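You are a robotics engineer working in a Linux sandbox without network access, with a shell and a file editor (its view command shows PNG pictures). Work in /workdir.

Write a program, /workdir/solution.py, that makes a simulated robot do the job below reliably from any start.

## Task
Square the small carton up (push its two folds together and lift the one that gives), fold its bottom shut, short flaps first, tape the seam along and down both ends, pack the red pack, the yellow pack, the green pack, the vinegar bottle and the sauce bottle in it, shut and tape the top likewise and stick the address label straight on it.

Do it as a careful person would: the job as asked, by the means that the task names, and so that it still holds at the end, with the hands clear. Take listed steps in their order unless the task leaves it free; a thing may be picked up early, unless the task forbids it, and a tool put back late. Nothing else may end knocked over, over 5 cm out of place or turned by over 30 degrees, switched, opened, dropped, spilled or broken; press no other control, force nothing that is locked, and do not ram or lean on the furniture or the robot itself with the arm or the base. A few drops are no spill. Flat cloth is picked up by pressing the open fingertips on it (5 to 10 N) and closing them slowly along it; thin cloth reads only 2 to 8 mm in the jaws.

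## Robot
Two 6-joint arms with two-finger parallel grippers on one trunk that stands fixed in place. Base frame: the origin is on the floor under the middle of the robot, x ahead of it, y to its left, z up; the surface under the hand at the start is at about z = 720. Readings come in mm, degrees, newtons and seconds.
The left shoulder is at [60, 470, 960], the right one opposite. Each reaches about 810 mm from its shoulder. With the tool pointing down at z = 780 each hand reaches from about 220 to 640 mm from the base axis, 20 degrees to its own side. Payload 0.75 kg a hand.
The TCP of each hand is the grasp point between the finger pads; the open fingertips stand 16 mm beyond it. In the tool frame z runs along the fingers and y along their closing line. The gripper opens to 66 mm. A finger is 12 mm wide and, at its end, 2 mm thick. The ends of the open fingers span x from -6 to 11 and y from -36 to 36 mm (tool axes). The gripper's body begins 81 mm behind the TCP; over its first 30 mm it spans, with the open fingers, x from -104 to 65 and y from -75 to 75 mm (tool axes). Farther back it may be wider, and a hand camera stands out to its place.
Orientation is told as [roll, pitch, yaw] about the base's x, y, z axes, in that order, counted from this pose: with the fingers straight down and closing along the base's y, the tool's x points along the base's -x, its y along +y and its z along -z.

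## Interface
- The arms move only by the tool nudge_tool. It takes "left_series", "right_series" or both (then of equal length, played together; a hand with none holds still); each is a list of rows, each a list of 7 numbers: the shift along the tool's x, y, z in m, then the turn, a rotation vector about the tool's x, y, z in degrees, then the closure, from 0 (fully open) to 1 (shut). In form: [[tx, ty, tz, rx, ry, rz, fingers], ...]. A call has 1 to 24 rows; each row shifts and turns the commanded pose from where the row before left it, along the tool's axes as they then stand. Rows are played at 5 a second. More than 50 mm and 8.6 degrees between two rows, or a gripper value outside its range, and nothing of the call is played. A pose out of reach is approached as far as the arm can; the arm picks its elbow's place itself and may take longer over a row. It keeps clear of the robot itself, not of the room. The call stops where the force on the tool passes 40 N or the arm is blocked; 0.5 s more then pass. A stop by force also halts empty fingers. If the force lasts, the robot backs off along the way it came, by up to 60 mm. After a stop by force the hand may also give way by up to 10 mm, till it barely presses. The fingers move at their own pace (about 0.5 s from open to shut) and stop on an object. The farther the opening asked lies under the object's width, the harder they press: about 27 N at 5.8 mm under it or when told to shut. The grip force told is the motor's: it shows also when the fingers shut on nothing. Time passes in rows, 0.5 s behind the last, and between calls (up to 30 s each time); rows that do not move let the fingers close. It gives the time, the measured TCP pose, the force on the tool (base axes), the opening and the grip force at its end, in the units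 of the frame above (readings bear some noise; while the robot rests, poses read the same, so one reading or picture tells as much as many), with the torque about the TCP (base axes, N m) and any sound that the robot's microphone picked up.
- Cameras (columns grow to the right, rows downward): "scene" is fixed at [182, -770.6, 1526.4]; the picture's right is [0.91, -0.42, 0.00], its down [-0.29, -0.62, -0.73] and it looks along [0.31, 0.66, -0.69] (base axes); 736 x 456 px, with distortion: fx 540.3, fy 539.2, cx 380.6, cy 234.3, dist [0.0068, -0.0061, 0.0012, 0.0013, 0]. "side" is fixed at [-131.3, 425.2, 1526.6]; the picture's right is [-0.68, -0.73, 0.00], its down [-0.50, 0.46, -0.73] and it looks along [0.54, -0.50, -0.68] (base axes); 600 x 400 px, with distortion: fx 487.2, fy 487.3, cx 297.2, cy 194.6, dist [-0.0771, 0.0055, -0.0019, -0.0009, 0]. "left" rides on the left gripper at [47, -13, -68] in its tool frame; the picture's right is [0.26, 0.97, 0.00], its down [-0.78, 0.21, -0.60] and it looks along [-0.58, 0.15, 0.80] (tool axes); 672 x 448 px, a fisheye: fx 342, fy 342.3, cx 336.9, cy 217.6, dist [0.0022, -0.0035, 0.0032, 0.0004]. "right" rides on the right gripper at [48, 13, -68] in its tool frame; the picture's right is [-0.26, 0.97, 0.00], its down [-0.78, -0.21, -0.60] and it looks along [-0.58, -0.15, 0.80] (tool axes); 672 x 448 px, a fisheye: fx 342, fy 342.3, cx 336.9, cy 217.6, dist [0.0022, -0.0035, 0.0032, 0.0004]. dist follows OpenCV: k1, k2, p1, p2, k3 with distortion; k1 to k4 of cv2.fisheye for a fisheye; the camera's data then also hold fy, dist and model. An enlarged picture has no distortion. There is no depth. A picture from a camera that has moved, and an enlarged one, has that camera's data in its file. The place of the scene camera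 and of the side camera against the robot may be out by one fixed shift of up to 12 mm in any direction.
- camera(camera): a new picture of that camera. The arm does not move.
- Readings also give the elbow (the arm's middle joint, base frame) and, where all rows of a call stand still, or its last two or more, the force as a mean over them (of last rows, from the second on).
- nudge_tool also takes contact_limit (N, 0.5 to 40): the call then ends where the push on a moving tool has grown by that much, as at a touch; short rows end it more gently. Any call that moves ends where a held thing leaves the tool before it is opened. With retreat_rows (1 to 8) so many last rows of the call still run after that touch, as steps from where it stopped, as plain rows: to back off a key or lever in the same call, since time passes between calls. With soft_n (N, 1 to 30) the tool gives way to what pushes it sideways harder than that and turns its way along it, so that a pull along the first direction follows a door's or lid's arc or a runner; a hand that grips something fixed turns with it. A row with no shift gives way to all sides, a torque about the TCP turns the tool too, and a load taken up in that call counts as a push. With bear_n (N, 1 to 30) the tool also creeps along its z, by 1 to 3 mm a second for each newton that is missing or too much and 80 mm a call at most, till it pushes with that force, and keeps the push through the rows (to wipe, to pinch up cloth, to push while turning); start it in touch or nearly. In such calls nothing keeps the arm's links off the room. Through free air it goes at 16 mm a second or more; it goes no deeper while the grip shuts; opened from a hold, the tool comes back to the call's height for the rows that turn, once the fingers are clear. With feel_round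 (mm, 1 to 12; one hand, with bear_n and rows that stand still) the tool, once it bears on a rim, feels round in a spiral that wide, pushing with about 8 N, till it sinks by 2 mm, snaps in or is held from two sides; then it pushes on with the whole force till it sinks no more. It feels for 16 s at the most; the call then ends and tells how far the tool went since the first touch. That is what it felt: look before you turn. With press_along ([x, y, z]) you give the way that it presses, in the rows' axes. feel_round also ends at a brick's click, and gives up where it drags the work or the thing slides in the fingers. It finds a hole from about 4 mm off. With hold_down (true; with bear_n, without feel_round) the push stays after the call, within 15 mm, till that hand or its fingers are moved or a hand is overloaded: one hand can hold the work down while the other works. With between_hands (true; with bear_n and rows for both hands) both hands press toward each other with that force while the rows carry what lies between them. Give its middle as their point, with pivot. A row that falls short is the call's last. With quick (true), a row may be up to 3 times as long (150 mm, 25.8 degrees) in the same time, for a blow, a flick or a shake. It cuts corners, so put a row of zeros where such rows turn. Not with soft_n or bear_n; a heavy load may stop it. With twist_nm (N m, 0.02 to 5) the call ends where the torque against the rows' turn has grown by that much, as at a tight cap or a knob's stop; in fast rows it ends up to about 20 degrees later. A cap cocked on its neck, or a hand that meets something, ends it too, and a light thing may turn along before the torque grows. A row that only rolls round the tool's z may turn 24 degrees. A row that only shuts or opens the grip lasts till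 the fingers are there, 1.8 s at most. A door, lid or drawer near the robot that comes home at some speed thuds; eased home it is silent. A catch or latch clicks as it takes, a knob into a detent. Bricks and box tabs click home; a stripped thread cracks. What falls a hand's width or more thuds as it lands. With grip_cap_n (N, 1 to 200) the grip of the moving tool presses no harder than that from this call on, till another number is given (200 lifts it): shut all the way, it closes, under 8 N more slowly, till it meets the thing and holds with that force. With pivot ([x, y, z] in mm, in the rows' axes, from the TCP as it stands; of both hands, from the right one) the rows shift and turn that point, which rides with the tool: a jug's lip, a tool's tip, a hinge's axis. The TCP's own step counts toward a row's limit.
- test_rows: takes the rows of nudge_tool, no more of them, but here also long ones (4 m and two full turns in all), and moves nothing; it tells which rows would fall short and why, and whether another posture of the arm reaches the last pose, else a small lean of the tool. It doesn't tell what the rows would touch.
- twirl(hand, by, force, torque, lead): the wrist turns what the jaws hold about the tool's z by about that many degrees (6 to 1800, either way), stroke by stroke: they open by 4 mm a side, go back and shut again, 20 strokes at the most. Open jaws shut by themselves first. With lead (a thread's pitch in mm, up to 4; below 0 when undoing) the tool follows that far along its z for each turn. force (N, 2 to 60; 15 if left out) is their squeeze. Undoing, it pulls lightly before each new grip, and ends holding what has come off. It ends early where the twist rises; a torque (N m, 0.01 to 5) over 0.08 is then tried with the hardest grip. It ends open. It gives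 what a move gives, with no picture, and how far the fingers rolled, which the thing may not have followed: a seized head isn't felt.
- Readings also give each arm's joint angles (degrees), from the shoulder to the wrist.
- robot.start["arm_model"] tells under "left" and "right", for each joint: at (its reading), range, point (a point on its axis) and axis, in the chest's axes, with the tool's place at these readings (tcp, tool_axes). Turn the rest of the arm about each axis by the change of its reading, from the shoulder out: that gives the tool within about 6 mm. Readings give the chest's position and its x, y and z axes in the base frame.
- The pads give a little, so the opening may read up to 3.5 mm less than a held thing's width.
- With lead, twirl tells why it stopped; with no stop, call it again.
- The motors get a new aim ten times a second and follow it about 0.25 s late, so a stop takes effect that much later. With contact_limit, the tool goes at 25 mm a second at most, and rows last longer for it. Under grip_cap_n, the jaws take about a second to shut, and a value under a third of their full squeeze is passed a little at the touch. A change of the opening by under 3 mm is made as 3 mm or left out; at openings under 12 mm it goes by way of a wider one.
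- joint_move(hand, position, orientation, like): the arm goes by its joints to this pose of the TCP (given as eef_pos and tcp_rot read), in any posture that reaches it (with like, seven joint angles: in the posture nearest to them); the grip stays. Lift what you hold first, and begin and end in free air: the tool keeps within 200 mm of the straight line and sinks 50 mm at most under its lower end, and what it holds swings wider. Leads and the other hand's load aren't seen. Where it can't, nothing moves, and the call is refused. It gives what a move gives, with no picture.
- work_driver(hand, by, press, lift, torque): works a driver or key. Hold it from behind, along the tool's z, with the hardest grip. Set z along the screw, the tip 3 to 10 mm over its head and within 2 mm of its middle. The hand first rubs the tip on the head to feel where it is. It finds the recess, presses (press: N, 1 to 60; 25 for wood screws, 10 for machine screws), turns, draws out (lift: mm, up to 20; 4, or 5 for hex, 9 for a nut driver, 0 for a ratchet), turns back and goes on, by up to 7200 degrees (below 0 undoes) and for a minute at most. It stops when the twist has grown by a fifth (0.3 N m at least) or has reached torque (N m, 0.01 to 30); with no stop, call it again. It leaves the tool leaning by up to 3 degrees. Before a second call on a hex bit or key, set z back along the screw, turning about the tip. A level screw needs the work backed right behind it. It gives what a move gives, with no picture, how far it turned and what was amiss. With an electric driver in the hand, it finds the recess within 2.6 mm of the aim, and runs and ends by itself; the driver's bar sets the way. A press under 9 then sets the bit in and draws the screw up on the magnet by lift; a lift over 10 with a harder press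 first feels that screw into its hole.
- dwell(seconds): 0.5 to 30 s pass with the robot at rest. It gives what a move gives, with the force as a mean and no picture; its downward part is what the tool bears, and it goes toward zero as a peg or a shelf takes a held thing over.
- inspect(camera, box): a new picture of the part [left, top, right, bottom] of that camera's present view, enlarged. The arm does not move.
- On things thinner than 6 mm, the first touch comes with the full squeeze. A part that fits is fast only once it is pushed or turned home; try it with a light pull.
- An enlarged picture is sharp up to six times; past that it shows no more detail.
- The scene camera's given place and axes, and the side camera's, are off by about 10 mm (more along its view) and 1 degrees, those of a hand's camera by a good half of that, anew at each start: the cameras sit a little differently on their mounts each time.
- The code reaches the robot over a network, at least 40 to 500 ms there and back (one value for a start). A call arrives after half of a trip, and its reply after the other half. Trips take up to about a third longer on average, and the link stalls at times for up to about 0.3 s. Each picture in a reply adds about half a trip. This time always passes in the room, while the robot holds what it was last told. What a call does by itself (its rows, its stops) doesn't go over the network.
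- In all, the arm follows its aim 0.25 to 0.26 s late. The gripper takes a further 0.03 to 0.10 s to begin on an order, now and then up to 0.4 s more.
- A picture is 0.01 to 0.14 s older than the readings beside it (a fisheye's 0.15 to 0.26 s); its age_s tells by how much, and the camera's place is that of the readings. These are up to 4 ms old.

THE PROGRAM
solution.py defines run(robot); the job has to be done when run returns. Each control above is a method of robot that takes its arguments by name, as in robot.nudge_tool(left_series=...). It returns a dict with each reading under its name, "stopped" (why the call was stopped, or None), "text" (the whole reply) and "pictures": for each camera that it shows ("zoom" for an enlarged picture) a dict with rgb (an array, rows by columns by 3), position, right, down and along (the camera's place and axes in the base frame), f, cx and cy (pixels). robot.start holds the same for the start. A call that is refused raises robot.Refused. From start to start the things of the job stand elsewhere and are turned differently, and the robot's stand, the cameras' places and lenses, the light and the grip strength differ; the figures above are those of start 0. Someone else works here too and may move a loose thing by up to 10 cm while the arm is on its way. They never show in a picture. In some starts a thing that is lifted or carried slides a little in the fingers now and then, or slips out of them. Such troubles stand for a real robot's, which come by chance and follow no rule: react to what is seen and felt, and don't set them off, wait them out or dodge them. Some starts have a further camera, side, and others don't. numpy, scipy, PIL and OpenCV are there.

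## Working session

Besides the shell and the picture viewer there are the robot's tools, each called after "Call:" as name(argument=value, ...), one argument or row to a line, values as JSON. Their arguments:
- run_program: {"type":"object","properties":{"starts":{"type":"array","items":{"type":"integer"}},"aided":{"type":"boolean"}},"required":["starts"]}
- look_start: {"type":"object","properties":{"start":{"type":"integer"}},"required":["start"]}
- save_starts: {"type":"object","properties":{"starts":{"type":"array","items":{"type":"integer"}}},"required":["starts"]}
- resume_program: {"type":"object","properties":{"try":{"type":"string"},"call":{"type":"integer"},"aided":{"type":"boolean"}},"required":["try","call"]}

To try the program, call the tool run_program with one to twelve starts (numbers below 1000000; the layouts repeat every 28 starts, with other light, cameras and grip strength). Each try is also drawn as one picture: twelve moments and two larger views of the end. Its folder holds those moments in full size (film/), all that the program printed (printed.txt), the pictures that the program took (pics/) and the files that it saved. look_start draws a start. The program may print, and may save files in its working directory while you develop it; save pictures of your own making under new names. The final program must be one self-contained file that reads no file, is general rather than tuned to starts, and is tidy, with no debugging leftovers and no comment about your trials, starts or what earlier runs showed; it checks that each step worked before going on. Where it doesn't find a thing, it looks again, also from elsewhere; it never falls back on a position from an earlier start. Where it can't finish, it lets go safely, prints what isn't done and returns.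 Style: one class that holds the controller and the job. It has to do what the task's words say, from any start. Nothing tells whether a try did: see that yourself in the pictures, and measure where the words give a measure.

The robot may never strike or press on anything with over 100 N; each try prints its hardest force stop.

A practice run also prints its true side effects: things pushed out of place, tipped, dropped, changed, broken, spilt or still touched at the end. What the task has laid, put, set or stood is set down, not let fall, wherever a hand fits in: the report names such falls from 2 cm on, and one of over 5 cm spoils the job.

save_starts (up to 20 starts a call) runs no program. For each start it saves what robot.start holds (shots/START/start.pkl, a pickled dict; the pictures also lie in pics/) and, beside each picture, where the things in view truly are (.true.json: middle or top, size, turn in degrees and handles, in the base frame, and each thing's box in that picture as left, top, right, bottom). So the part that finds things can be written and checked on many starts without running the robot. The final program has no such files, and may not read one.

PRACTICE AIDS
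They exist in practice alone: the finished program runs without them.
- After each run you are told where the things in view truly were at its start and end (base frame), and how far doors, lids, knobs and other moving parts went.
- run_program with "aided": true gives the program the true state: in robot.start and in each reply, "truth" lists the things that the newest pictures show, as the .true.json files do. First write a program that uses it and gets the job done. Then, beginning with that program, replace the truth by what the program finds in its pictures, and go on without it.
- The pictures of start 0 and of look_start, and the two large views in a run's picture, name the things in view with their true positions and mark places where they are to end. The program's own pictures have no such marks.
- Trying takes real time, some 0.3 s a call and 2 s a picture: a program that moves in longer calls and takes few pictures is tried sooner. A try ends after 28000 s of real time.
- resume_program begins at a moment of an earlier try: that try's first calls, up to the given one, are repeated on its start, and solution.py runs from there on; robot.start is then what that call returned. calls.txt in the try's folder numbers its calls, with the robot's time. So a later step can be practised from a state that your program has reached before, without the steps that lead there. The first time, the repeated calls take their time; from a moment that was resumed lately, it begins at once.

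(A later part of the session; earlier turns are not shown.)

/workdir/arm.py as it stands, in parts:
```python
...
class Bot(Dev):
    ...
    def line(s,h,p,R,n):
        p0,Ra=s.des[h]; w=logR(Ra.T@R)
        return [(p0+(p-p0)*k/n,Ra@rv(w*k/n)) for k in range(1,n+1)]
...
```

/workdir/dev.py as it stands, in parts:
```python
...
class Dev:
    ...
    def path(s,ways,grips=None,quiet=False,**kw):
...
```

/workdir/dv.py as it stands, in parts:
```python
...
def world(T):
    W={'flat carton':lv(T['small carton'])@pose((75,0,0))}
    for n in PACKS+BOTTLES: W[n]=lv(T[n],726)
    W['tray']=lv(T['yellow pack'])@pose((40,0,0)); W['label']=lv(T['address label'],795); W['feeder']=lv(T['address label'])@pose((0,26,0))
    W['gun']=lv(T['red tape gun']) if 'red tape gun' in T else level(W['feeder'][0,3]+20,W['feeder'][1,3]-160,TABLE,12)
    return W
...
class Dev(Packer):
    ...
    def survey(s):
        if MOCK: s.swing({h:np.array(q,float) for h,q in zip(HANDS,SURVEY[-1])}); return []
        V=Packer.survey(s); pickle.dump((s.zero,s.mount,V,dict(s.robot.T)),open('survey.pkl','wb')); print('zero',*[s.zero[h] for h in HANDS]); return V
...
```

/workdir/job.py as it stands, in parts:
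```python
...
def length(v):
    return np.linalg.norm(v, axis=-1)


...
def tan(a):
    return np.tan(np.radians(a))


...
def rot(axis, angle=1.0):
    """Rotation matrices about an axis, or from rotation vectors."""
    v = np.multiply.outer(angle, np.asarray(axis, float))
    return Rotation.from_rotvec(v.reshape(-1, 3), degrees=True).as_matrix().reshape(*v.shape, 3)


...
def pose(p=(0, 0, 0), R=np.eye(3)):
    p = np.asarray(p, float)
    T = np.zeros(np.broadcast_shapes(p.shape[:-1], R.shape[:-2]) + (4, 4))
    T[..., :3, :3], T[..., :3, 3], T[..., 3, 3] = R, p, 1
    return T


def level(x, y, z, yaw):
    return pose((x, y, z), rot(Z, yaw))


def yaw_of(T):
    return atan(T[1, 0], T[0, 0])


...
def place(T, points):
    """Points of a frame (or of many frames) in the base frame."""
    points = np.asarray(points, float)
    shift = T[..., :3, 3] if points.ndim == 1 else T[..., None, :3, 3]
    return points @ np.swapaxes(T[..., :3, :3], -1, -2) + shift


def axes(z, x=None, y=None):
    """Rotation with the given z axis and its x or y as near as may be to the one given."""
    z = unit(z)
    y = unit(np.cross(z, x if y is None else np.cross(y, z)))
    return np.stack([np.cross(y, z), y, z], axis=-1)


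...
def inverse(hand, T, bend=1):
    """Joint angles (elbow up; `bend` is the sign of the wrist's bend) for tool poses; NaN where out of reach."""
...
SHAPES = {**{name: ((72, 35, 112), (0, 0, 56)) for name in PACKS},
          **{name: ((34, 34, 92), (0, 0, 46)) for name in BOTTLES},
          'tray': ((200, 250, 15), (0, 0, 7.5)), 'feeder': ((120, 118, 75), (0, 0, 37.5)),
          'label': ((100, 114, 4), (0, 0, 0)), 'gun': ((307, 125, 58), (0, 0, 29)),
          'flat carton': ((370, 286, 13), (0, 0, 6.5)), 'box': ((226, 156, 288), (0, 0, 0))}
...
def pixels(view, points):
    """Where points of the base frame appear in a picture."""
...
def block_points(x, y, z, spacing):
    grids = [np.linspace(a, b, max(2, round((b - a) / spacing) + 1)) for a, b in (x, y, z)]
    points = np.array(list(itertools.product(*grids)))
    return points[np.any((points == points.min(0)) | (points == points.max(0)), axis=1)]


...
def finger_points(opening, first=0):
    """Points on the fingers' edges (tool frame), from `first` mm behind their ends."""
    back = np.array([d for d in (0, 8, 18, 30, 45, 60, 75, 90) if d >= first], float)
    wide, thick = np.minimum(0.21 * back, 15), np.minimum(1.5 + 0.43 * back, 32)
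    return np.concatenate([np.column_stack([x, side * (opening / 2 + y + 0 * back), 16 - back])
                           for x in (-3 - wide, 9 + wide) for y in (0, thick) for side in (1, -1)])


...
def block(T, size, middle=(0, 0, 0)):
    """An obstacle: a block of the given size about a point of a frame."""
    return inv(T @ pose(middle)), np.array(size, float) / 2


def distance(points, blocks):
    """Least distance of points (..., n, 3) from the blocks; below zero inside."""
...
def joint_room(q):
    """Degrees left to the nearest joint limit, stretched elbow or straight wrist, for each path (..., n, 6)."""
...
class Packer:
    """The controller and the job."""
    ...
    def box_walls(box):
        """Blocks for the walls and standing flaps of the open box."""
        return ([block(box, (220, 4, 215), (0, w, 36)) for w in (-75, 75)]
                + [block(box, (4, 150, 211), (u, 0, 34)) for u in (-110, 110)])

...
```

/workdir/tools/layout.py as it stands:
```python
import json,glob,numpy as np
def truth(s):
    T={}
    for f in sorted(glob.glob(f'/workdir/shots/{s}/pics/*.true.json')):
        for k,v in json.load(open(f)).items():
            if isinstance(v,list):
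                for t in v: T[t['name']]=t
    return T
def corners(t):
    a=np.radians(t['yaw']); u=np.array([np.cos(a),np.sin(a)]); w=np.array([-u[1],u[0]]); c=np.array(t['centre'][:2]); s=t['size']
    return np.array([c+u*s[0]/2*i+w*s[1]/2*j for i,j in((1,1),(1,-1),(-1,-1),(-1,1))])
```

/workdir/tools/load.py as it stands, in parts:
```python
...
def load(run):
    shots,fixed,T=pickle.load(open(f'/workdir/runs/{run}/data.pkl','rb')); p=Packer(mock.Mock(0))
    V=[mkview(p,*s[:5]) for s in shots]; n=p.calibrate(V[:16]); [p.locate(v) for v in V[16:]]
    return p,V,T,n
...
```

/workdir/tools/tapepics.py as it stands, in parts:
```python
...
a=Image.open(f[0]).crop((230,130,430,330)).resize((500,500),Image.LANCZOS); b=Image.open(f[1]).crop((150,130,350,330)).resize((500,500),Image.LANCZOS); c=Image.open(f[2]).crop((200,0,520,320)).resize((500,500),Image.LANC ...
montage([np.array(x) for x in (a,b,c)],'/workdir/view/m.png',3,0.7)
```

```bash
cd /workdir; cat src/c_optics.py src/m_sight.py; cat build.py mock.py; cat runs/065_start13/solution.py; cat /tmp/t11.py; cat /tmp/t8.py
```

```text
def pixels(view, points):
    """Where points of the base frame appear in a picture."""
    p = (np.asarray(points, float) - view['pose'][:3, 3]) @ view['pose'][:3, :3]
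    k = view['dist']
    if view['model'] == 'fisheye':
        r = np.maximum(length(p[..., :2]), 1e-9)
        t = np.arctan2(r, p[..., 2])
        xy = p[..., :2] * (t * np.polyval([*k[::-1], 1], t * t) / r)[..., None]
    else:
        xy = p[..., :2] / np.maximum(p[..., 2:], 1)
        x, y, r2 = xy[..., 0], xy[..., 1], np.minimum((xy * xy).sum(-1), 1.5)
        xy = (xy * np.polyval([k[4], k[1], k[0], 1], r2)[..., None]
              + np.stack([2 * k[2] * x * y + k[3] * (r2 + 2 * x * x), k[2] * (r2 + 2 * y * y) + 2 * k[3] * x * y], -1))
    return xy * view['focal'] + view['centre']


def sight_lines(view, uv):
    """Unit vectors in the camera's frame through pixels of a fisheye picture."""
    xy = (np.asarray(uv, float) - view['centre']) / view['focal']
    t = r = np.maximum(length(xy), 1e-9)
    for _ in range(4):
        t = r / np.polyval([*view['dist'][::-1], 1], t * t)
    return np.concatenate([xy * (np.sin(t) / r)[..., None], np.cos(t)[..., None]], axis=-1)


def features(view):
    grey = cv2.createCLAHE(2.0, (6, 4)).apply(cv2.cvtColor(view['rgb'], cv2.COLOR_RGB2GRAY))
    keys, looks = cv2.SIFT_create(2500, contrastThreshold=0.015).detectAndCompute(grey, None)
    if len(keys) < 2:
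        return np.zeros((2, 2)), np.zeros((2, 128), np.float32)
    return np.array([k.pt for k in keys]) - 0.25, np.sqrt(looks / np.maximum(looks.sum(1, keepdims=True), 1))


def matches(first, second):
    """Pixels of two pictures that look alike, and like no others."""
    likeness = first[1] @ second[1].T
    rows, best = np.arange(len(likeness)), likeness.argmax(1)
    mutual, top = likeness.argmax(0)[best] == rows, likeness[rows, best]
    likeness[rows, best] = 0
    good = mutual & (1 - top < 0.55 * (1 - likeness.max(1)))
    return first[0][good], second[0][best[good]]


def sample(image, uv):
    """Colours at pixel places of any shape; NaN outside the picture."""
    flat = uv.reshape(-1, 2).astype(np.float32)
    flat = np.concatenate([flat, np.zeros((-len(flat) % 1000, 2), np.float32)]).reshape(-1, 1000, 2)
    values = cv2.remap(image, flat, None, cv2.INTER_LINEAR, borderValue=(np.nan,) * 4)
    return values.reshape(-1, *image.shape[2:])[:uv.size // 2].reshape(uv.shape[:-1] + image.shape[2:])


def along(segments, spacing):
    """Points on line segments, and the direction at each."""
    points, ways = [], []
    for a, b in np.asarray(segments, float):
        n = max(1, round(length(b - a) / spacing))
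        points.append(a + np.outer((np.arange(n) + 0.5) / n, b - a))
        ways.append(np.tile(unit(b - a), (n, 1)))
    return np.concatenate(points), np.concatenate(ways)


def cross_sections(view, image, points, ways, reach):
    """An image sampled every half pixel across model edges; also the edges' pixels and normals."""
    uv = pixels(view, points)
    way = unit(pixels(view, points + ways) - uv + 1e-9)
    normal = way[:, ::-1] * [1, -1]
    spots = uv[:, None] + np.arange(-reach, reach + 0.1, 0.5)[:, None] * normal[:, None]
    return np.mean([sample(image, spots + k * way[:, None]) for k in (-1.5, 0, 1.5)], axis=0), uv, normal


def peaks(strength):
    """Offset from the middle (pixels) and height of each row's highest peak."""
    k = np.clip(strength.argmax(1), 1, strength.shape[1] - 2)
    a, b, c = (strength[np.arange(len(k)), k + i] for i in (-1, 0, 1))
    fine = np.clip((a - c) / np.minimum(2 * (a - 2 * b + c), -1e-9), -1, 1)
    return (k + fine - (strength.shape[1] - 1) / 2) / 2, b
    # ------------------------------------------------------------------ cameras

    def photo(self, hand):
        """A picture of a hand's camera with the arm at rest."""
        self.drive({hand: [self.goal[hand]]})
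        picture = self.robot.camera(camera=hand)['pictures'][hand]
        return self.view_of(hand, picture)

    def view_of(self, hand, picture):
        given = pose(picture['position'], axes(picture['along'], x=np.array(picture['right'])))
        view = {'rgb': picture['rgb'], 'hand': hand, 'model': picture['model'], 'dist': np.array(picture['dist']),
                'focal': np.array([picture['f'], picture['fy']]), 'centre': np.array([picture['cx'], picture['cy']]),
                'read': self.joints(hand) - self.zero[hand] - BACKLASH * self.sense[hand],
                'seat': inv(self.read_pose(hand)) @ given, 'opening': self.reply[hand + '_width']}
        return self.locate(view)

    def locate(self, view, slack=0.0):
        """Gives a picture the pose that follows from the present calibration."""
        hand = view['hand']
        view['joints'] = view['read'] + self.zero[hand] + slack
        view['tool'] = forward(hand, view['joints'])
        view['pose'] = view['tool'] @ self.mount[hand] @ view['seat']
        return view

    def calibrate(self, views):
        """Finds the joints' zero errors and the cameras' seats from points seen in pairs of pictures.

        Each picture also gets a little slack of its own in every joint. Returns the number of
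        point pairs that agree with the result.
        """
        found, pairs = [features(view) for view in views], []
        for i, j in itertools.combinations(range(len(views)), 2):
            a, b = matches(found[i], found[j])
            moved = length(a - b) > 6
            if moved.sum() >= 8:
                pairs.append((i, j, sight_lines(views[i], a[moved]), sight_lines(views[j], b[moved])))
        steady = {}
        for hand in HANDS:
            own = [view for view in views if view['hand'] == hand]
            steady[hand] = dict(own[0], grey=np.percentile([v['rgb'].mean(2) for v in own], 70, axis=0).astype('f'))
        spread = np.array(([2, 1, 1, 4, 3, 3] + [5, 5, 5, 0.3, 0.3, 0.3]) * 2 + [0.08] * 6 * len(views))
        state, agreeing = np.zeros(len(spread)), 0
        for tolerance in [30, 20, 14, 10, 7, 5, 3.5, 2.5, 2, 1.5, 1.2, 1, 0.8] + [0.7] * 7:
            effects = self.apply_calibration(views, state)
            normal, gradient, agreeing = np.diag(spread ** -2.0), state / spread ** 2, 0
            for i, j, a, b in pairs:
                A, B = views[i]['pose'], views[j]['pose']
                a, b, base = a @ A[:3, :3].T, b @ B[:3, :3].T, B[:3, 3] - A[:3, 3]
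                e, across = unit(base), np.cross(a, b)
                scale = views[i]['focal'][0] / np.hypot(length(np.cross(a, e)), length(np.cross(b, e)))
                miss = across @ e * scale
                slide = (across - np.outer(across @ e, e)) / length(base)
                rows = (np.hstack([-slide, np.radians(np.cross(a, np.cross(b, e)))]) @ effects[i]
                        + np.hstack([slide, np.radians(np.cross(b, np.cross(e, a)))]) @ effects[j]) * scale[:, None]
                weight = 1 / (1 + (miss / tolerance) ** 2) ** 2 / tolerance ** 2
                normal += rows.T * weight @ rows
                gradient += rows.T @ (weight * miss)
                agreeing += np.sum(np.abs(miss) < 1)
            for hand, first in zip(HANDS, (6, 18)) if tolerance < 2 else ():
                miss, rows = self.finger_misses(steady[hand], 12 if tolerance > 1 else 5)
                weight = 0.5 / (1 + (miss / tolerance / 3) ** 2)
                normal[first:first + 6, first:first + 6] += rows.T * weight @ rows
                gradient[first:first + 6] += rows.T @ (weight * miss)
            state -= np.linalg.solve(normal, gradient)
        self.apply_calibration(views, state)
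        return agreeing

    def apply_calibration(self, views, state):
        """Adopts a calibration and tells how each camera pose changes with each of its numbers."""
        for hand, part in zip(HANDS, state[:24].reshape(2, 12)):
            self.goal[hand] = self.goal[hand] + part[:6] - self.zero[hand]
            self.zero[hand] = part[:6].copy()
            eye = next(view['seat'][:3, 3] for view in views if view['hand'] == hand)
            self.mount[hand] = pose(eye + part[6:9], rot(part[9:])) @ pose(-eye)
        effects = np.zeros((len(views), 6, len(state)))
        for k, view in enumerate(views):
            own, first = slice(24 + 6 * k, 30 + 6 * k), 12 * HANDS.index(view['hand'])
            self.locate(view, state[own])
            J = jacobian(view['hand'], view['joints'], view['pose'][:3, 3])
            effects[k][:, own] = effects[k][:, first:first + 6] = J
            effects[k][:, first + 6:first + 12] = np.kron(np.eye(2), view['tool'][:3, :3])
        return effects

    def finger_misses(self, view, reach):
        """How far the fingers' outline is drawn from where it is seen, and how the camera's seat changes that."""
        view = dict(view, pose=self.mount[view['hand']] @ view['seat'])
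        points, ways = along(np.concatenate([FINGER_OUTLINE, FINGER_OUTLINE[:, ::-1] * [1, -1, 1]]), 3)
        grey, uv, normal = cross_sections(view, view['grey'], points, ways, reach)
        offset, _ = peaks(ndimage.gaussian_filter1d(np.nan_to_num(grey), 1.5, axis=1, order=1))
        arms = np.radians(points - view['pose'][:3, 3])
        changes = [X, Y, Z] + [np.cross(e, arms) for e in (X, Y, Z)]
        return -offset, np.stack([((pixels(view, points - c) - uv) * normal).sum(1) for c in changes], axis=1)
"""Concatenates src/ into job.py (the self-contained program)."""
import glob
mod=''.join(open(f).read() for f in sorted(glob.glob('/workdir/src/[a-l]_*.py')))
order=['control','plan','sight','find','square','carry','flaps','tape','pack','label','job']
import os
meth='\n'.join(open(f'/workdir/src/m_{n}.py').read() for n in order if os.path.exists(f'/workdir/src/m_{n}.py'))
open('/workdir/job.py','w').write(mod+'\n\nclass Packer:\n    """The controller and the job."""\n\n'+meth+'\n\ndef run(robot):\n    Packer(robot).work()\n')
"""Kinematic stand-in for the robot (dev only)."""
import pickle,sys,copy,os
sys.path.insert(0,'/workdir')
from job import *
class Refused(Exception): pass
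class Mock:
    Refused=Refused
    def __init__(s,start=0,truth=None):
        s.start=pickle.load(open(f'/workdir/shots/{start}/start.pkl','rb')); s.t=0; s.calls=0; s.pics=0
        sys.path.insert(0,'/workdir/tools'); import layout
        s.truth=list((truth or layout.truth(start)).values()); s.start['truth']=s.truth
        s.aim={h:pose(s.start[h+'_eef_pos'],Rotation.from_euler('xyz',s.start[h+'_tcp_rot'],degrees=True).as_matrix()*[-1,1,-1]) for h in HANDS}; s.w={h:66. for h in HANDS}
    def reply(s):
        r=dict(stopped=None,text='',t=s.t,truth=s.truth); s.calls+=1
        for h in HANDS:
            q=inverse(h,s.aim[h]); q=q+sag(h,q); T=forward(h,q)
            r.update({h+'_eef_pos':T[:3,3].round(1).tolist(),h+'_tcp_rot':Rotation.from_matrix(T[:3,:3]*[-1,1,-1]).as_euler('xyz',degrees=True).round(1).tolist(),h+'_force':[0,0,0],h+'_moment':[0,0,0],h+'_width':s.w[h],h+'_gripper_force':0,h+'_joint angles':np.insert(q,2,0).round(1).tolist()})
        return r
    def nudge_tool(s,**k):
        n=set()
        for h in HANDS:
            for row in k.get(h+'_series',[]):
                assert length(np.array(row[:3]))<=.05 and length(np.array(row[3:6]))<=8.6 and 0<=row[6]<=1,row
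                s.aim[h]=s.aim[h]@pose(np.array(row[:3])*1000,rot(row[3:6])); s.w[h]=66*(1-row[6]); n.add(len(k[h+'_series']))
        assert len(n)==1 and 1<=max(n)<=24,n
        s.t+=.5+.2*max(n); return s.reply()
    def dwell(s,seconds): s.t+=seconds; return s.reply()
    def camera(s,camera): s.pics+=1; return dict(stopped=None,text='',pictures={camera:copy.deepcopy(s.start['pictures'][camera])},truth=s.truth)
    def inspect(s,camera,box): s.pics+=1; return dict(stopped=None,text='',pictures={'zoom':copy.deepcopy(s.start['pictures'][camera])},truth=s.truth)
if __name__=='__main__':
    os.environ['MOCK']='1'
    import runpy; os.makedirs('/tmp/mock',exist_ok=True); os.chdir('/tmp/mock'); os.environ['MOCK']='1'
    for a in sys.argv[1:] or ['0']:
        m=Mock(int(a)); runpy.run_path('/workdir/solution.py')['run'](m); sys.stdout=sys.__stdout__; print('start',a,'calls',m.calls,'pics',m.pics,'t',round(m.t))
import sys; sys.path.insert(0,'/workdir')
from dv import *
@guard
def run(robot):
    p=Dev(robot); p.survey(); p.things=world(p.robot.T); p.save('s0')
    for _ in range(3):
        room,F,st=p.plan_squaring(); D=inv(p.things['flat carton'])@F; print('plan',round(room),D[:2,3],round(yaw_of(D)),st)
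        if gap(D,np.eye(4))[0]<1 and abs(yaw_of(D))<1: break
        p.slide_carton(F); p.peek()
        if not MOCK: G=world(p.robot.T)['flat carton']; print('slide error',(inv(F)@G)[:2,3],yaw_of(inv(F)@G)); p.things['flat carton']=G
    p.save('s1'); print(p.open_sleeve(st,0))
    if MOCK: del p.things['flat carton']; p.things['box']=F@pose((st['left'][1]-75,0,76.6),rot(X,-90))
    p.rest(); p.truebox(); p.save('s2')
    p.roll_box(-90,np.array([360,-110,-42.])); p.rest(); p.truebox(); p.save('s3')
    p.fold_flaps(); p.rest(); p.truebox(); p.save('s4')
import sys; sys.path.insert(0,'/workdir')
from dv import *
p=Packer.__new__(Packer); p.shapes=dict(SHAPES)
for n in STOWAGE:
    S,g=p.stow_poses(n,1); T=S@g; print(n,T[:3,3],[distance(place(T,hand_points(30)),[b]).round(1) for b in p.box_walls(np.eye(4))])
def room(x,y,yaw,side):
    B=level(x,y,792,yaw); r=[]
    for n in STOWAGE:
        S,g=p.stow_poses(n,side); r.append(joint_room(inverse('left',pose(np.outer([0,110,222],Z))@B@S@g)))
    return min(r)
for side in (1,-1):
  for yaw in (-110,-90,-70,-55,-40):
    print(side,yaw,' | '.join(' '.join(f'{room(x,y,yaw,side):3.0f}' for x in (320,350,380,410)) for y in (0,30,60,90,120)))
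import pickle; sys.path.insert(0,'tools'); import layout
for k in range(0,28): 
    T=layout.truth(k); print(k,[int(v) for v in T['yellow pack']['centre'][:2]],int(T['yellow pack']['yaw']),[int(v) for v in T['address label']['centre'][:2]],[int(v) for v in T['small carton']['centre'][:2]],end=' ;; ' if k%3<2 else '\n')
import sys; sys.path.insert(0,'/workdir')
from dv import *
p=Packer.__new__(Packer)
def rooms(x,y,yaw,z,way=TAPE_WAY):
    B=level(x,y,z,yaw); r={}
    for h in HANDS: r[h[0]]=min(joint_room(inverse(h,B@spaced(np.array(st)))) for st in p.flap_strokes(h))
    r['hold']=min(joint_room(inverse('left',B@np.array([pose(50*Z)@p.hold_touch(42),p.hold_touch(90),p.side_hold(),pose(40*Z)@p.side_hold()]))),99)
    r['tape']=joint_room(inverse('right',B@spaced(p.gun_on_box(way))@p.gun_grip(52)))
    return r
if __name__=='__main__':
  for z in (864,792):
    print('z',z)
    for yaw in (-46,-41,-36,-30):
        for x in (330,355,380):
            print(yaw,x,' | '.join(' '.join(f'{v:3.0f}' for v in rooms(x,y,yaw,z).values()) for y in (-60,-90,-120,-150)))
  for z in (864,792):
    B=level(355,-105,z,-41); print(np.c_[TAPE_WAY[:,:3],inverse('right',B@p.gun_on_box(TAPE_WAY)@p.gun_grip(52))].round().astype(int))
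```

View /workdir/start0/pics/000_scene.png

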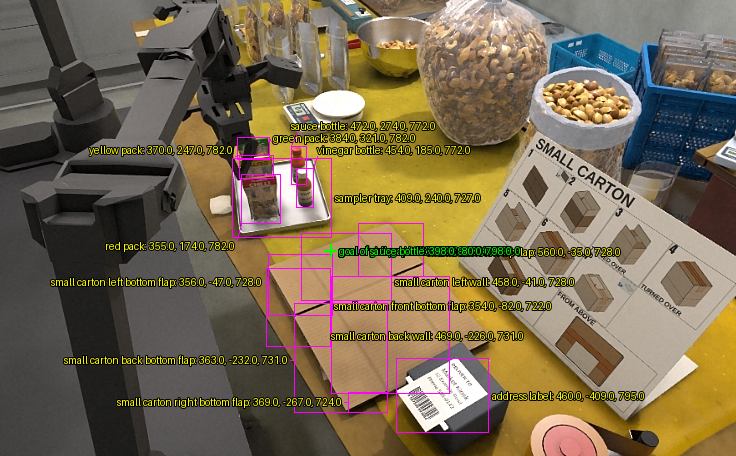

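```bash
cd /workdir; cat > tools/plans.py <<'EOF'
import sys; sys.path.insert(0,'/workdir'); sys.path.insert(0,'/workdir/tools')
from dv import *
import layout
def px(P,s): P=np.asarray(P); return np.stack([(650-P[...,1])*s,(760-P[...,0])*s],-1).round().astype(np.int32)
def draw(W,extra=(),s=.2,title=''):
    im=np.full((int(640*s),int(1300*s),3),255,np.uint8)
    for n,T in list(W.items())+list(extra):
        (a,b,_),_=SHAPES[n]; c={'tray':(120,120,120),'flat carton':(60,140,200),'box':(0,0,255),'gun':(0,0,120),'feeder':(0,0,0)}.get(n,(0,160,0))
        if n=='box': T=level(*T[:3,3],yaw_of(T))
        cv2.polylines(im,[px(place(T,np.array([[1,1,0],[1,-1,0],[-1,-1,0],[-1,1,0]])*[a/2,b/2,0]),s)],True,c,1,cv2.LINE_AA)
    for y in (470,-470): cv2.circle(im,tuple(px([60,y],s).tolist()),int(510*s),(255,200,200),1,cv2.LINE_AA)
    cv2.line(im,tuple(px([175,600],s).tolist()),tuple(px([175,-600],s).tolist()),(0,0,0))
    cv2.putText(im,title,(3,12),0,.4,(0,0,0)); im[-1]=0; im[:,-1]=0
    return im
def sheet(ims,cols,out):
    ims=ims+[ims[0]*0]*(-len(ims)%cols); cv2.imwrite(out,np.vstack([np.hstack(ims[i:i+cols]) for i in range(0,len(ims),cols)]))
if __name__=='__main__':
    sheet([draw(world(layout.truth(k)),title=str(k),s=.24) for k in range(28)],4,'/workdir/view/m.png')
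EOF
python3 tools/plans.py
```

```text
(no output)
```

View /workdir/view/m.png

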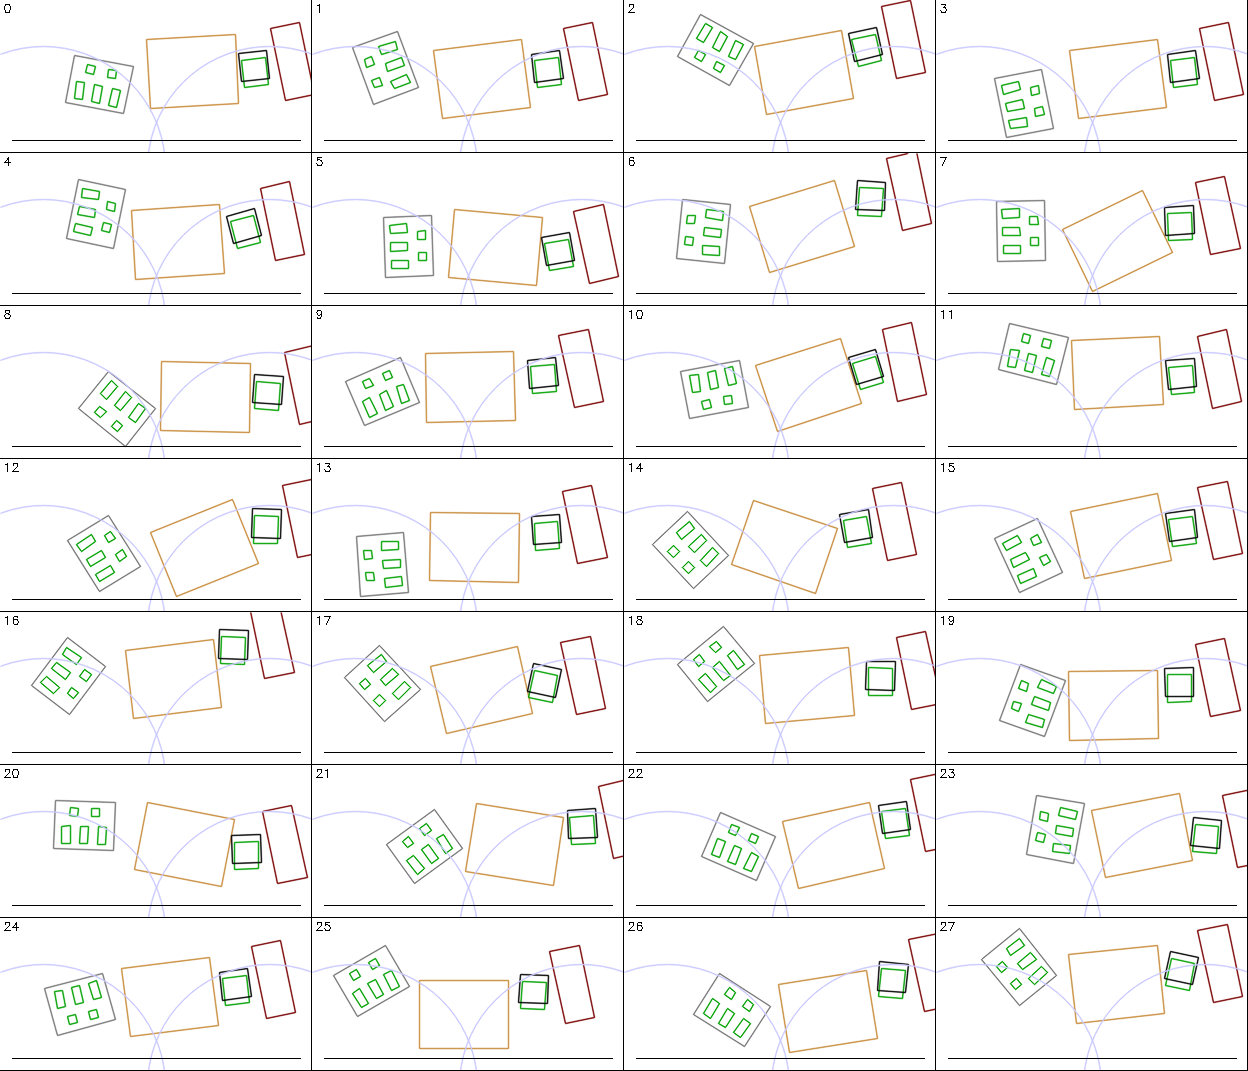

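```bash
cd /workdir; python3 - <<'EOF'
import pickle,cv2,numpy as np,sys
sys.path.insert(0,'.')
from dv import *
ims=[]
for f in ['runs/065_start13/survey.pkl','runs/065_start3/survey.pkl']:
    z,m,V,T=pickle.load(open(f,'rb'))
    c=np.array(T['yellow pack']['centre'])
    o=[]
    for v in V:
        uv=pixels(v,c); d=length(v['pose'][:3,3]-c)
        if 80<uv[0]<590 and 60<uv[1]<390: o.append((d,v,uv))
    print([(v['hand'],round(d)) for d,v,uv in o])
    for d,v,uv in sorted(o,key=lambda a:a[0])[:3]:
        r=int(150*342/d); ims.append(cv2.resize(cv2.getRectSubPix(v['rgb'],(2*r,2*r),tuple(uv.tolist())),(420,420),interpolation=cv2.INTER_CUBIC)[...,::-1])
    print(T['yellow pack'],T['vinegar bottle'],T['sauce bottle'])
cv2.imwrite('view/m.png',np.vstack([np.hstack(ims[:3]),np.hstack(ims[3:6])]))
EOF
```

```text
[('left', 371), ('left', 462)]
{'name': 'yellow pack', 'centre': [325.0, 320.0, 782.0], 'size': [72.0, 35.0, 112.0], 'yaw': 94.0, 'tilt': 0, 'foot_top_z': [726.0, 838.0]} {'name': 'vinegar bottle', 'centre': [363.0, 418.0, 772.0], 'size': [34.0, 34.0, 92.0], 'yaw': 94.0, 'tilt': 0, 'foot_top_z': [726.0, 818.0]} {'name': 'sauce bottle', 'centre': [273.0, 411.0, 772.0], 'size': [34.0, 34.0, 92.0], 'yaw': 94.0, 'tilt': 0, 'foot_top_z': [726.0, 818.0]}
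[('left', 346), ('left', 467)]
{'name': 'yellow pack', 'centre': [322.0, 324.0, 782.0], 'size': [72.0, 35.0, 112.0], 'yaw': -79.0, 'tilt': 0, 'foot_top_z': [726.0, 838.0]} {'name': 'vinegar bottle', 'centre': [297.0, 222.0, 772.0], 'size': [34.0, 34.0, 92.0], 'yaw': -79.0, 'tilt': 0, 'foot_top_z': [726.0, 818.0]} {'name': 'sauce bottle', 'centre': [385.0, 240.0, 772.0], 'size': [34.0, 34.0, 92.0], 'yaw': -79.0, 'tilt': 0, 'foot_top_z': [726.0, 818.0]}Traceback (most recent call last):
  File "<stdin>", line 16, in <module>
    return _nx.concatenate(arrs, 0, dtype=dtype, casting=casting)
           ~~~~~~~~~~~~~~~^^^^^^^^^^^^^^^^^^^^^^^^^^^^^^^^^^^^^^^
ValueError: all the input array dimensions except for the concatenation axis must match exactly, but along dimension 1, the array at index 0 has size 1260 and the array at index 1 has size 420
```

```bash
cd /workdir; python3 - <<'EOF'
import pickle,cv2,numpy as np,sys,glob
sys.path.insert(0,'.')
from dv import *
ims=[]
for f in sorted(glob.glob('runs/06[345]_start*/survey.pkl')):
    z,m,V,T=pickle.load(open(f,'rb'))
    c=np.array(T['yellow pack']['centre'])
    for v in V:
        uv=pixels(v,c); d=length(v['pose'][:3,3]-c)
        if 80<uv[0]<590 and 60<uv[1]<390:
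            r=int(140*342/d); ims.append((d,cv2.resize(cv2.getRectSubPix(v['rgb'],(2*r,2*r),tuple(uv.tolist())),(400,400),interpolation=cv2.INTER_CUBIC)[...,::-1]))
ims=[i for d,i in sorted(ims,key=lambda a:a[0])]; print(len(ims))
ims=ims[::max(1,len(ims)//6)][:6]
cv2.imwrite('view/m.png',np.vstack([np.hstack(ims[:3]),np.hstack(ims[3:6])]))
EOF
```

```text
20
```

View /workdir/view/m.png

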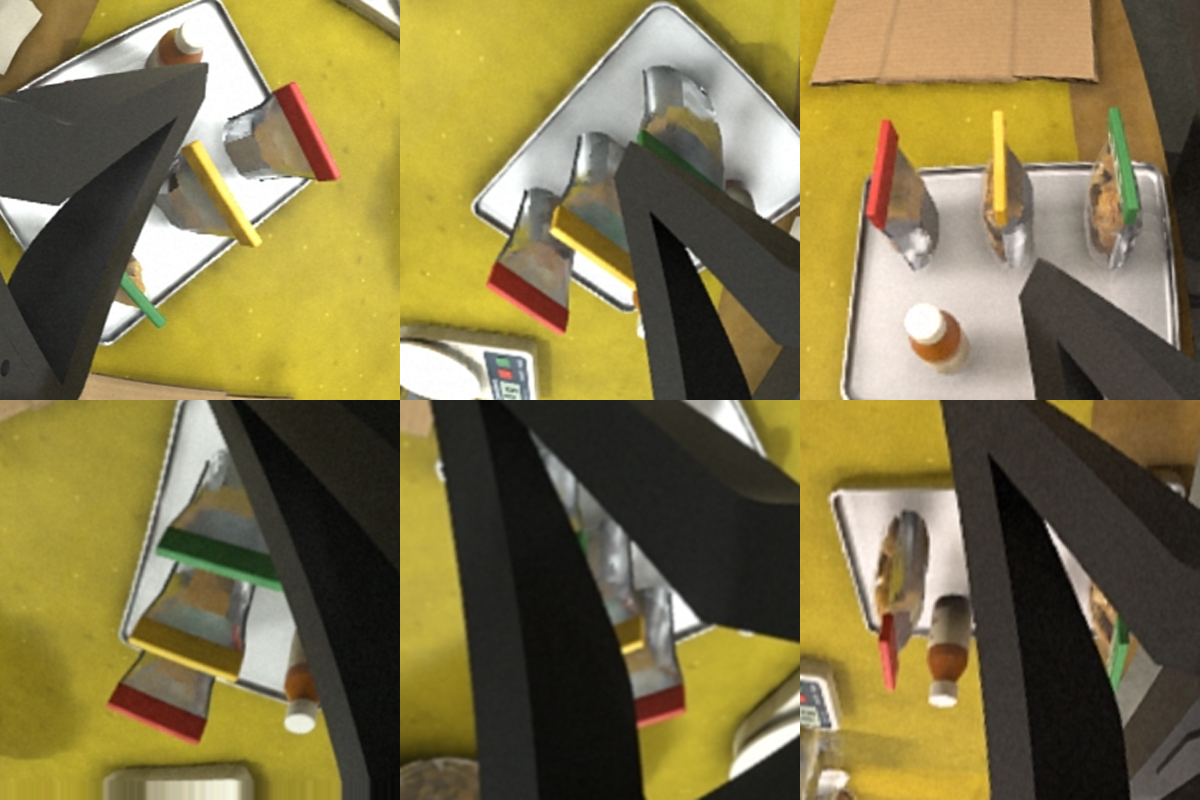

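```bash
cd /workdir; cat > /tmp/t12.py <<'EOF'
import sys; sys.path.insert(0,'/workdir')
from dv import *
p=Packer.__new__(Packer); p.shapes=dict(SHAPES)
walls=p.box_walls(np.eye(4))
body=np.concatenate([finger_points(30),block_points((-22, 22), (-77, 77), (-102, -75), 6),block_points((-104, -58), (-23, 23), (-140, -97), 6),block_points((42, 65), (-26, 26), (-98, -66), 6),block_points((-33, 33), (-33, 33), (-225, -110), 10)])
Bs=[level(x,y,792,a) for x,y,a in ((355,-115,-39),(375,-90,-44),(335,-150,-35),(380,-140,-44),(335,-90,-35))]
def ev(u,w,yaw,tilt,lean,top,obs=[]):
    S=pose((u,w,-65),rot(Y,tilt)@rot(Z,yaw)); G=pose((0,0,top),axes(-Z-X*tan(lean),x=X)); T=S@G
    c=distance(place(T,body),walls+obs)
    r=min(joint_room(inverse('right',pose(np.outer([0,110,222],Z))@B@T)) for B in Bs) if c>2 else -99
    return round(float(c),1),round(float(r))
for u,t in ((-43,6),(0,0),(43,-6),(-43,7)):
    print(u,t,[(w,l,ev(u,w,-90,t,l,112+1)) for w in (24,27) for l in (10,13,16,19)])
packs=[block(pose((u,25,-9)),(35,72,112)) for u in (-43,0,43)]
res=[]
for u in (-40,-25,-10,10,25,40):
  best=[]
  for w in (-42,-48):
    for yaw in (45,55,65,115,125,135):
      for lean in (16,20,24,28):
        c,r=ev(u,w,yaw,0,lean,92+2,packs); best.append((min(c,r),c,r,w,yaw,lean))
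  print(u,sorted(best)[::-1][:4])
EOF
python3 /tmp/t12.py
```

```text
-43 6 [(24, 10, (7.6, 36)), (24, 13, (7.4, 32)), (24, 16, (7.1, 27)), (24, 19, (3.6, 23)), (27, 10, (7.5, 35)), (27, 13, (7.4, 32)), (27, 16, (7.1, 28)), (27, 19, (6.6, 23))]
0 0 [(24, 10, (11.5, 35)), (24, 13, (11.6, 31)), (24, 16, (7.5, 27)), (24, 19, (3.6, 22)), (27, 10, (11.1, 34)), (27, 13, (14.5, 32)), (27, 16, (10.5, 27)), (27, 19, (6.6, 23))]
43 -6 [(24, 10, (7.6, 35)), (24, 13, (7.4, 31)), (24, 16, (7.1, 26)), (24, 19, (3.6, 22)), (27, 10, (7.5, 35)), (27, 13, (7.4, 31)), (27, 16, (7.1, 26)), (27, 19, (6.6, 22))]
-43 7 [(24, 10, (7.3, 36)), (24, 13, (10.6, 32)), (24, 16, (7.5, 28)), (24, 19, (3.6, 23)), (27, 10, (6.7, 35)), (27, 13, (10.2, 32)), (27, 16, (10.4, 28)), (27, 19, (6.6, 24))]
-40 [(-99, 0.7, -99, -42, 65, 24), (-99, 0.0, -99, -48, 65, 24), (-99, -0.6, -99, -48, 65, 28), (-99, -1.1, -99, -42, 65, 28)]
-25 [(-99, 0.7, -99, -42, 65, 24), (-99, 0.0, -99, -48, 65, 24), (-99, -1.1, -99, -42, 65, 28), (-99, -1.1, -99, -42, 65, 20)]
-10 [(-99, 0.7, -99, -42, 115, 24), (-99, 0.7, -99, -42, 65, 24), (-99, 0.0, -99, -48, 115, 24), (-99, 0.0, -99, -48, 65, 24)]
10 [(-99, 0.7, -99, -42, 115, 24), (-99, 0.7, -99, -42, 65, 24), (-99, 0.0, -99, -48, 115, 24), (-99, 0.0, -99, -48, 65, 24)]
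25 [(-99, 0.7, -99, -42, 115, 24), (-99, 0.0, -99, -48, 115, 24), (-99, -1.1, -99, -42, 115, 28), (-99, -1.1, -99, -42, 115, 20)]
40 [(-99, 0.7, -99, -42, 115, 24), (-99, 0.0, -99, -48, 115, 24), (-99, -0.6, -99, -48, 115, 28), (-99, -1.1, -99, -42, 115, 28)]
```

```bash
cd /workdir; cat >> /tmp/t12.py <<'EOF'
print('---')
def ev2(u,w,yaw,tilt,lean,top,obs=[],roll=0):
    S=pose((u,w,-65),rot(Y,tilt)@rot(X,roll)@rot(Z,yaw)); G=pose((0,0,top),axes(-Z-X*tan(lean),x=X)); T=S@G
    c=distance(place(T,body),walls+obs)
    return round(float(c),1),[round(float(joint_room(inverse('right',pose(np.outer([0,110,222],Z))@B@T)))) for B in Bs]
for u in (-22,22):
  for yaw in (72,80,90,100,108):
    print('bottle near',u,yaw,max([(ev2(u,w,yaw,0,l,92+3+5),w,l) for w in (-38,-42,-46,-50) for l in (16,19,22,25)]))
for u in (-22,22): print('bottle far',max([(ev2(u,w,-90,0,l,92+3+h),w,l,h) for w in (38,42,46,50) for l in (16,19,22,25)]) if (h:=0)==0 else 0,max([(ev2(u,w,-90,0,l,92+3+5),w,l) for w in (38,42,46,50) for l in (16,19,22,25)]))
for u,t in ((-43,7),(0,0),(43,-7)):
  for yaw in (72,80,100,108):
    print('pack near',u,yaw,max([(ev2(u,w,yaw,t,l,112+1),w,l) for w in (-22,-25,-28) for l in (10,13,16,19)]))
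EOF
python3 /tmp/t12.py | sed -n '/---/,$p'
```

```text
---
bottle near -22 72 ((9.3, [4, -3, 5, 5, 3]), -42, 25)
bottle near -22 80 ((10.3, [3, -6, 0, 3, 1]), -42, 25)
bottle near -22 90 ((9.0, [-3, -4, -3, -3, -4]), -38, 22)
bottle near -22 100 ((1.6, [1, -3, 5, 1, 1]), -38, 16)
bottle near -22 108 ((-1.7, [5, -4, 9, 5, 4]), -50, 25)
bottle near 22 72 ((-1.7, [5, -1, 1, 5, 3]), -50, 25)
bottle near 22 80 ((1.6, [0, 5, -5, 0, 0]), -38, 16)
bottle near 22 90 ((9.0, [-2, -3, 2, -3, -2]), -38, 22)
bottle near 22 100 ((10.3, [3, -7, 8, 3, 2]), -42, 25)
bottle near 22 108 ((9.3, [5, -5, 11, 5, 3]), -42, 25)
bottle far ((9.0, [16, 21, 11, 16, 17]), 38, 25, 0) ((9.0, [21, 26, 17, 21, 22]), 38, 22)
bottle far ((9.0, [16, 20, 12, 16, 17]), 38, 25, 0) ((9.0, [22, 25, 18, 21, 22]), 38, 22)
pack near -43 72 ((10.3, [6, 10, 1, 7, 6]), -28, 13)
pack near -43 80 ((9.9, [0, 5, -258, 0, 0]), -28, 13)
pack near -43 100 ((6.1, [4, -2, 9, 3, 4]), -22, 10)
pack near -43 108 ((4.0, [11, 6, 17, 11, 12]), -28, 10)
pack near 0 72 ((11.8, [9, 8, 5, 10, 9]), -28, 13)
pack near 0 80 ((12.4, [3, 7, -2, 3, 3]), -28, 13)
pack near 0 100 ((12.4, [4, 0, 8, 3, 4]), -28, 13)
pack near 0 108 ((11.8, [11, 6, 14, 10, 11]), -28, 13)
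pack near 43 72 ((4.0, [10, 12, 5, 11, 10]), -25, 10)
pack near 43 80 ((6.1, [2, 7, -2, 3, 2]), -22, 10)
pack near 43 100 ((9.9, [1, -3, 4, 0, 1]), -28, 13)
pack near 43 108 ((10.3, [8, 4, 11, 7, 8]), -28, 13)
```

```bash
cd /workdir; cat > /tmp/t13.py <<'EOF'
import sys; sys.path.insert(0,'/workdir')
from dv import *
p=Packer.__new__(Packer); p.shapes=dict(SHAPES)
walls=p.box_walls(np.eye(4))
body=np.concatenate([finger_points(30),block_points((-22, 22), (-77, 77), (-102, -75), 11),block_points((-104, -58), (-23, 23), (-140, -97), 11),block_points((42, 65), (-26, 26), (-98, -66), 11),block_points((-33, 33), (-33, 33), (-225, -110), 22)])
Bs=[level(x,y,792,a) for x,y,a in ((355,-115,-39),(375,-90,-44),(335,-150,-35))]
res=[]
for yaw in range(-180,180,10):
  for lean in (0,10,18,24,30):
    for side in (-12,0,12):
      R=rot(Z,yaw)@rot(X,side)@axes(-Z-X*tan(lean),x=X)
      P=np.array(list(itertools.product(range(0,86,17),range(-51,52,17),[-65+92+3+5])))
      T=pose(P,R); c=distance(place(T,body),walls)
      for k in np.flatnonzero(c>4):
        r=min(joint_room(inverse('right',pose(np.outer([0,110,222],Z))@B@T[k])) for B in Bs)
        res.append((round(float(min(c[k],r-3)),1),round(float(c[k]),1),round(float(r)),*P[k,:2].tolist(),yaw,lean,side))
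best={}
for r in sorted(res): best[r[3:5]]=r
for k in sorted(best): print(best[k])
EOF
python3 /tmp/t13.py
```

```text
(-5.0, 6.0, -2, 0, -51, 100, 24, 0)
(2.2, 5.2, 5, 0, -34, 70, 18, 0)
(8.1, 8.1, 25, 0, 34, -60, 24, 0)
(10.2, 10.2, 26, 0, 51, -90, 10, 0)
(-4.5, 6.0, -1, 17, -51, 100, 24, 0)
(1.4, 5.2, 4, 17, -34, 110, 18, 0)
(5.2, 5.2, 9, 17, -17, 130, 24, -12)
(5.2, 5.2, 33, 17, 17, -130, 24, 12)
(8.1, 8.1, 19, 17, 34, -120, 24, 0)
(10.2, 10.2, 26, 17, 51, -90, 10, 0)
(-11.5, 6.4, -9, 34, -51, 110, 30, 0)
(-2.9, 6.3, 0, 34, -34, 80, 0, -12)
(5.2, 5.2, 10, 34, -17, 130, 24, -12)
(5.2, 5.2, 34, 34, 17, -130, 24, 12)
(8.1, 8.1, 18, 34, 34, -120, 24, 0)
(8.6, 8.6, 27, 34, 51, -90, 10, 12)
(-1.8, 6.0, 1, 51, -34, 120, 30, -12)
(5.2, 5.2, 12, 51, -17, 130, 24, -12)
(5.2, 5.2, 33, 51, 17, -130, 24, 12)
(6.0, 6.0, 23, 51, 34, -120, 30, 12)
```

```bash
cd /workdir; cat > /tmp/t13.py <<'EOF'
import sys; sys.path.insert(0,'/workdir')
from dv import *
p=Packer.__new__(Packer); p.shapes=dict(SHAPES)
walls=p.box_walls(np.eye(4))
body=np.concatenate([finger_points(30),block_points((-22, 22), (-77, 77), (-102, -75), 5),block_points((-104, -22), (-23, 23), (-140, -97), 5),block_points((42, 65), (-26, 26), (-98, -66), 5),block_points((-33, 33), (-33, 33), (-225, -110), 22)])
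Bs=[level(x,y,792,a) for x,y,a in ((355,-115,-39),(375,-90,-44),(335,-150,-35))]
def ev(u,w,tilt,lean,off,top,obs=[]):
    S=pose((u,w,-65),rot(Y,tilt)@rot(Z,-90)); G=pose((-off,0,top),axes(-Z-X*tan(lean),x=X)); T=S@G
    return [round(float(distance(place(T,body),[b]))) for b in walls+obs],[round(float(joint_room(inverse('right',pose(np.outer([0,110,222],Z))@B@T)))) for B in Bs],inverse('right',pose(222*Z)@Bs[0]@T).round()
for w,off in ((-12,27),(-10,27),(-8,27)):
  for l in (6,9,12): print(w,off,l,ev(43,w,-7,l,off,113))
packs=[block(pose((u,-10,38)),(8,72,18)) for u in (-43,0,43)]
for w in (48,52):
  for l in (18,22,26,30): print(w,l,ev(21,w,0,l,0,98,packs))
EOF
python3 /tmp/t13.py
```

```text
-12 27 6 ([13, 4, 48, 11], [35, 30, 40], array([50., 20., 63., -7., 91., -2.]))
-12 27 9 ([8, 7, 48, 11], [40, 35, 35], array([50., 17., 67., -7., 86., -2.]))
-12 27 12 ([4, 11, 48, 11], [36, 38, 31], array([50., 15., 71., -7., 82., -2.]))
-10 27 6 ([15, 4, 48, 11], [35, 29, 40], array([50., 20., 62., -7., 91., -2.]))
-10 27 9 ([10, 7, 48, 11], [40, 35, 36], array([50., 18., 66., -7., 86., -2.]))
-10 27 12 ([6, 11, 48, 11], [36, 38, 31], array([50., 16., 70., -7., 82., -2.]))
-8 27 6 ([17, 3, 48, 11], [35, 29, 39], array([50., 21., 62., -7., 91., -2.]))
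-8 27 9 ([12, 7, 48, 11], [39, 34, 36], array([50., 18., 66., -7., 87., -2.]))
-8 27 12 ([8, 10, 48, 11], [36, 38, 31], array([50., 16., 70., -7., 82., -2.]))
48 18 ([29, 0, 52, 10, 25, 4, 4], [29, 33, 25], array([48., 18., 70.,  1., 74., -4.]))
48 22 ([24, 4, 52, 10, 25, 3, 4], [22, 26, 18], array([47., 15., 75.,  1., 68., -4.]))
48 26 ([20, 9, 52, 10, 24, 3, 4], [16, 20, 12], array([47., 13., 80.,  2., 61., -4.]))
48 30 ([16, 14, 52, 10, 22, 3, 3], [10, 13, 7], array([47., 10., 85.,  2., 55., -5.]))
52 18 ([33, 0, 52, 10, 25, 7, 8], [29, 33, 25], array([48., 19., 69.,  1., 74., -4.]))
52 22 ([28, 3, 52, 10, 25, 6, 7], [23, 27, 19], array([47., 16., 74.,  1., 68., -4.]))
52 26 ([24, 7, 52, 10, 24, 4, 5], [17, 20, 13], array([47., 13., 79.,  2., 62., -4.]))
52 30 ([20, 10, 52, 10, 22, 3, 4], [10, 14, 7], array([47., 11., 83.,  2., 56., -4.]))
```

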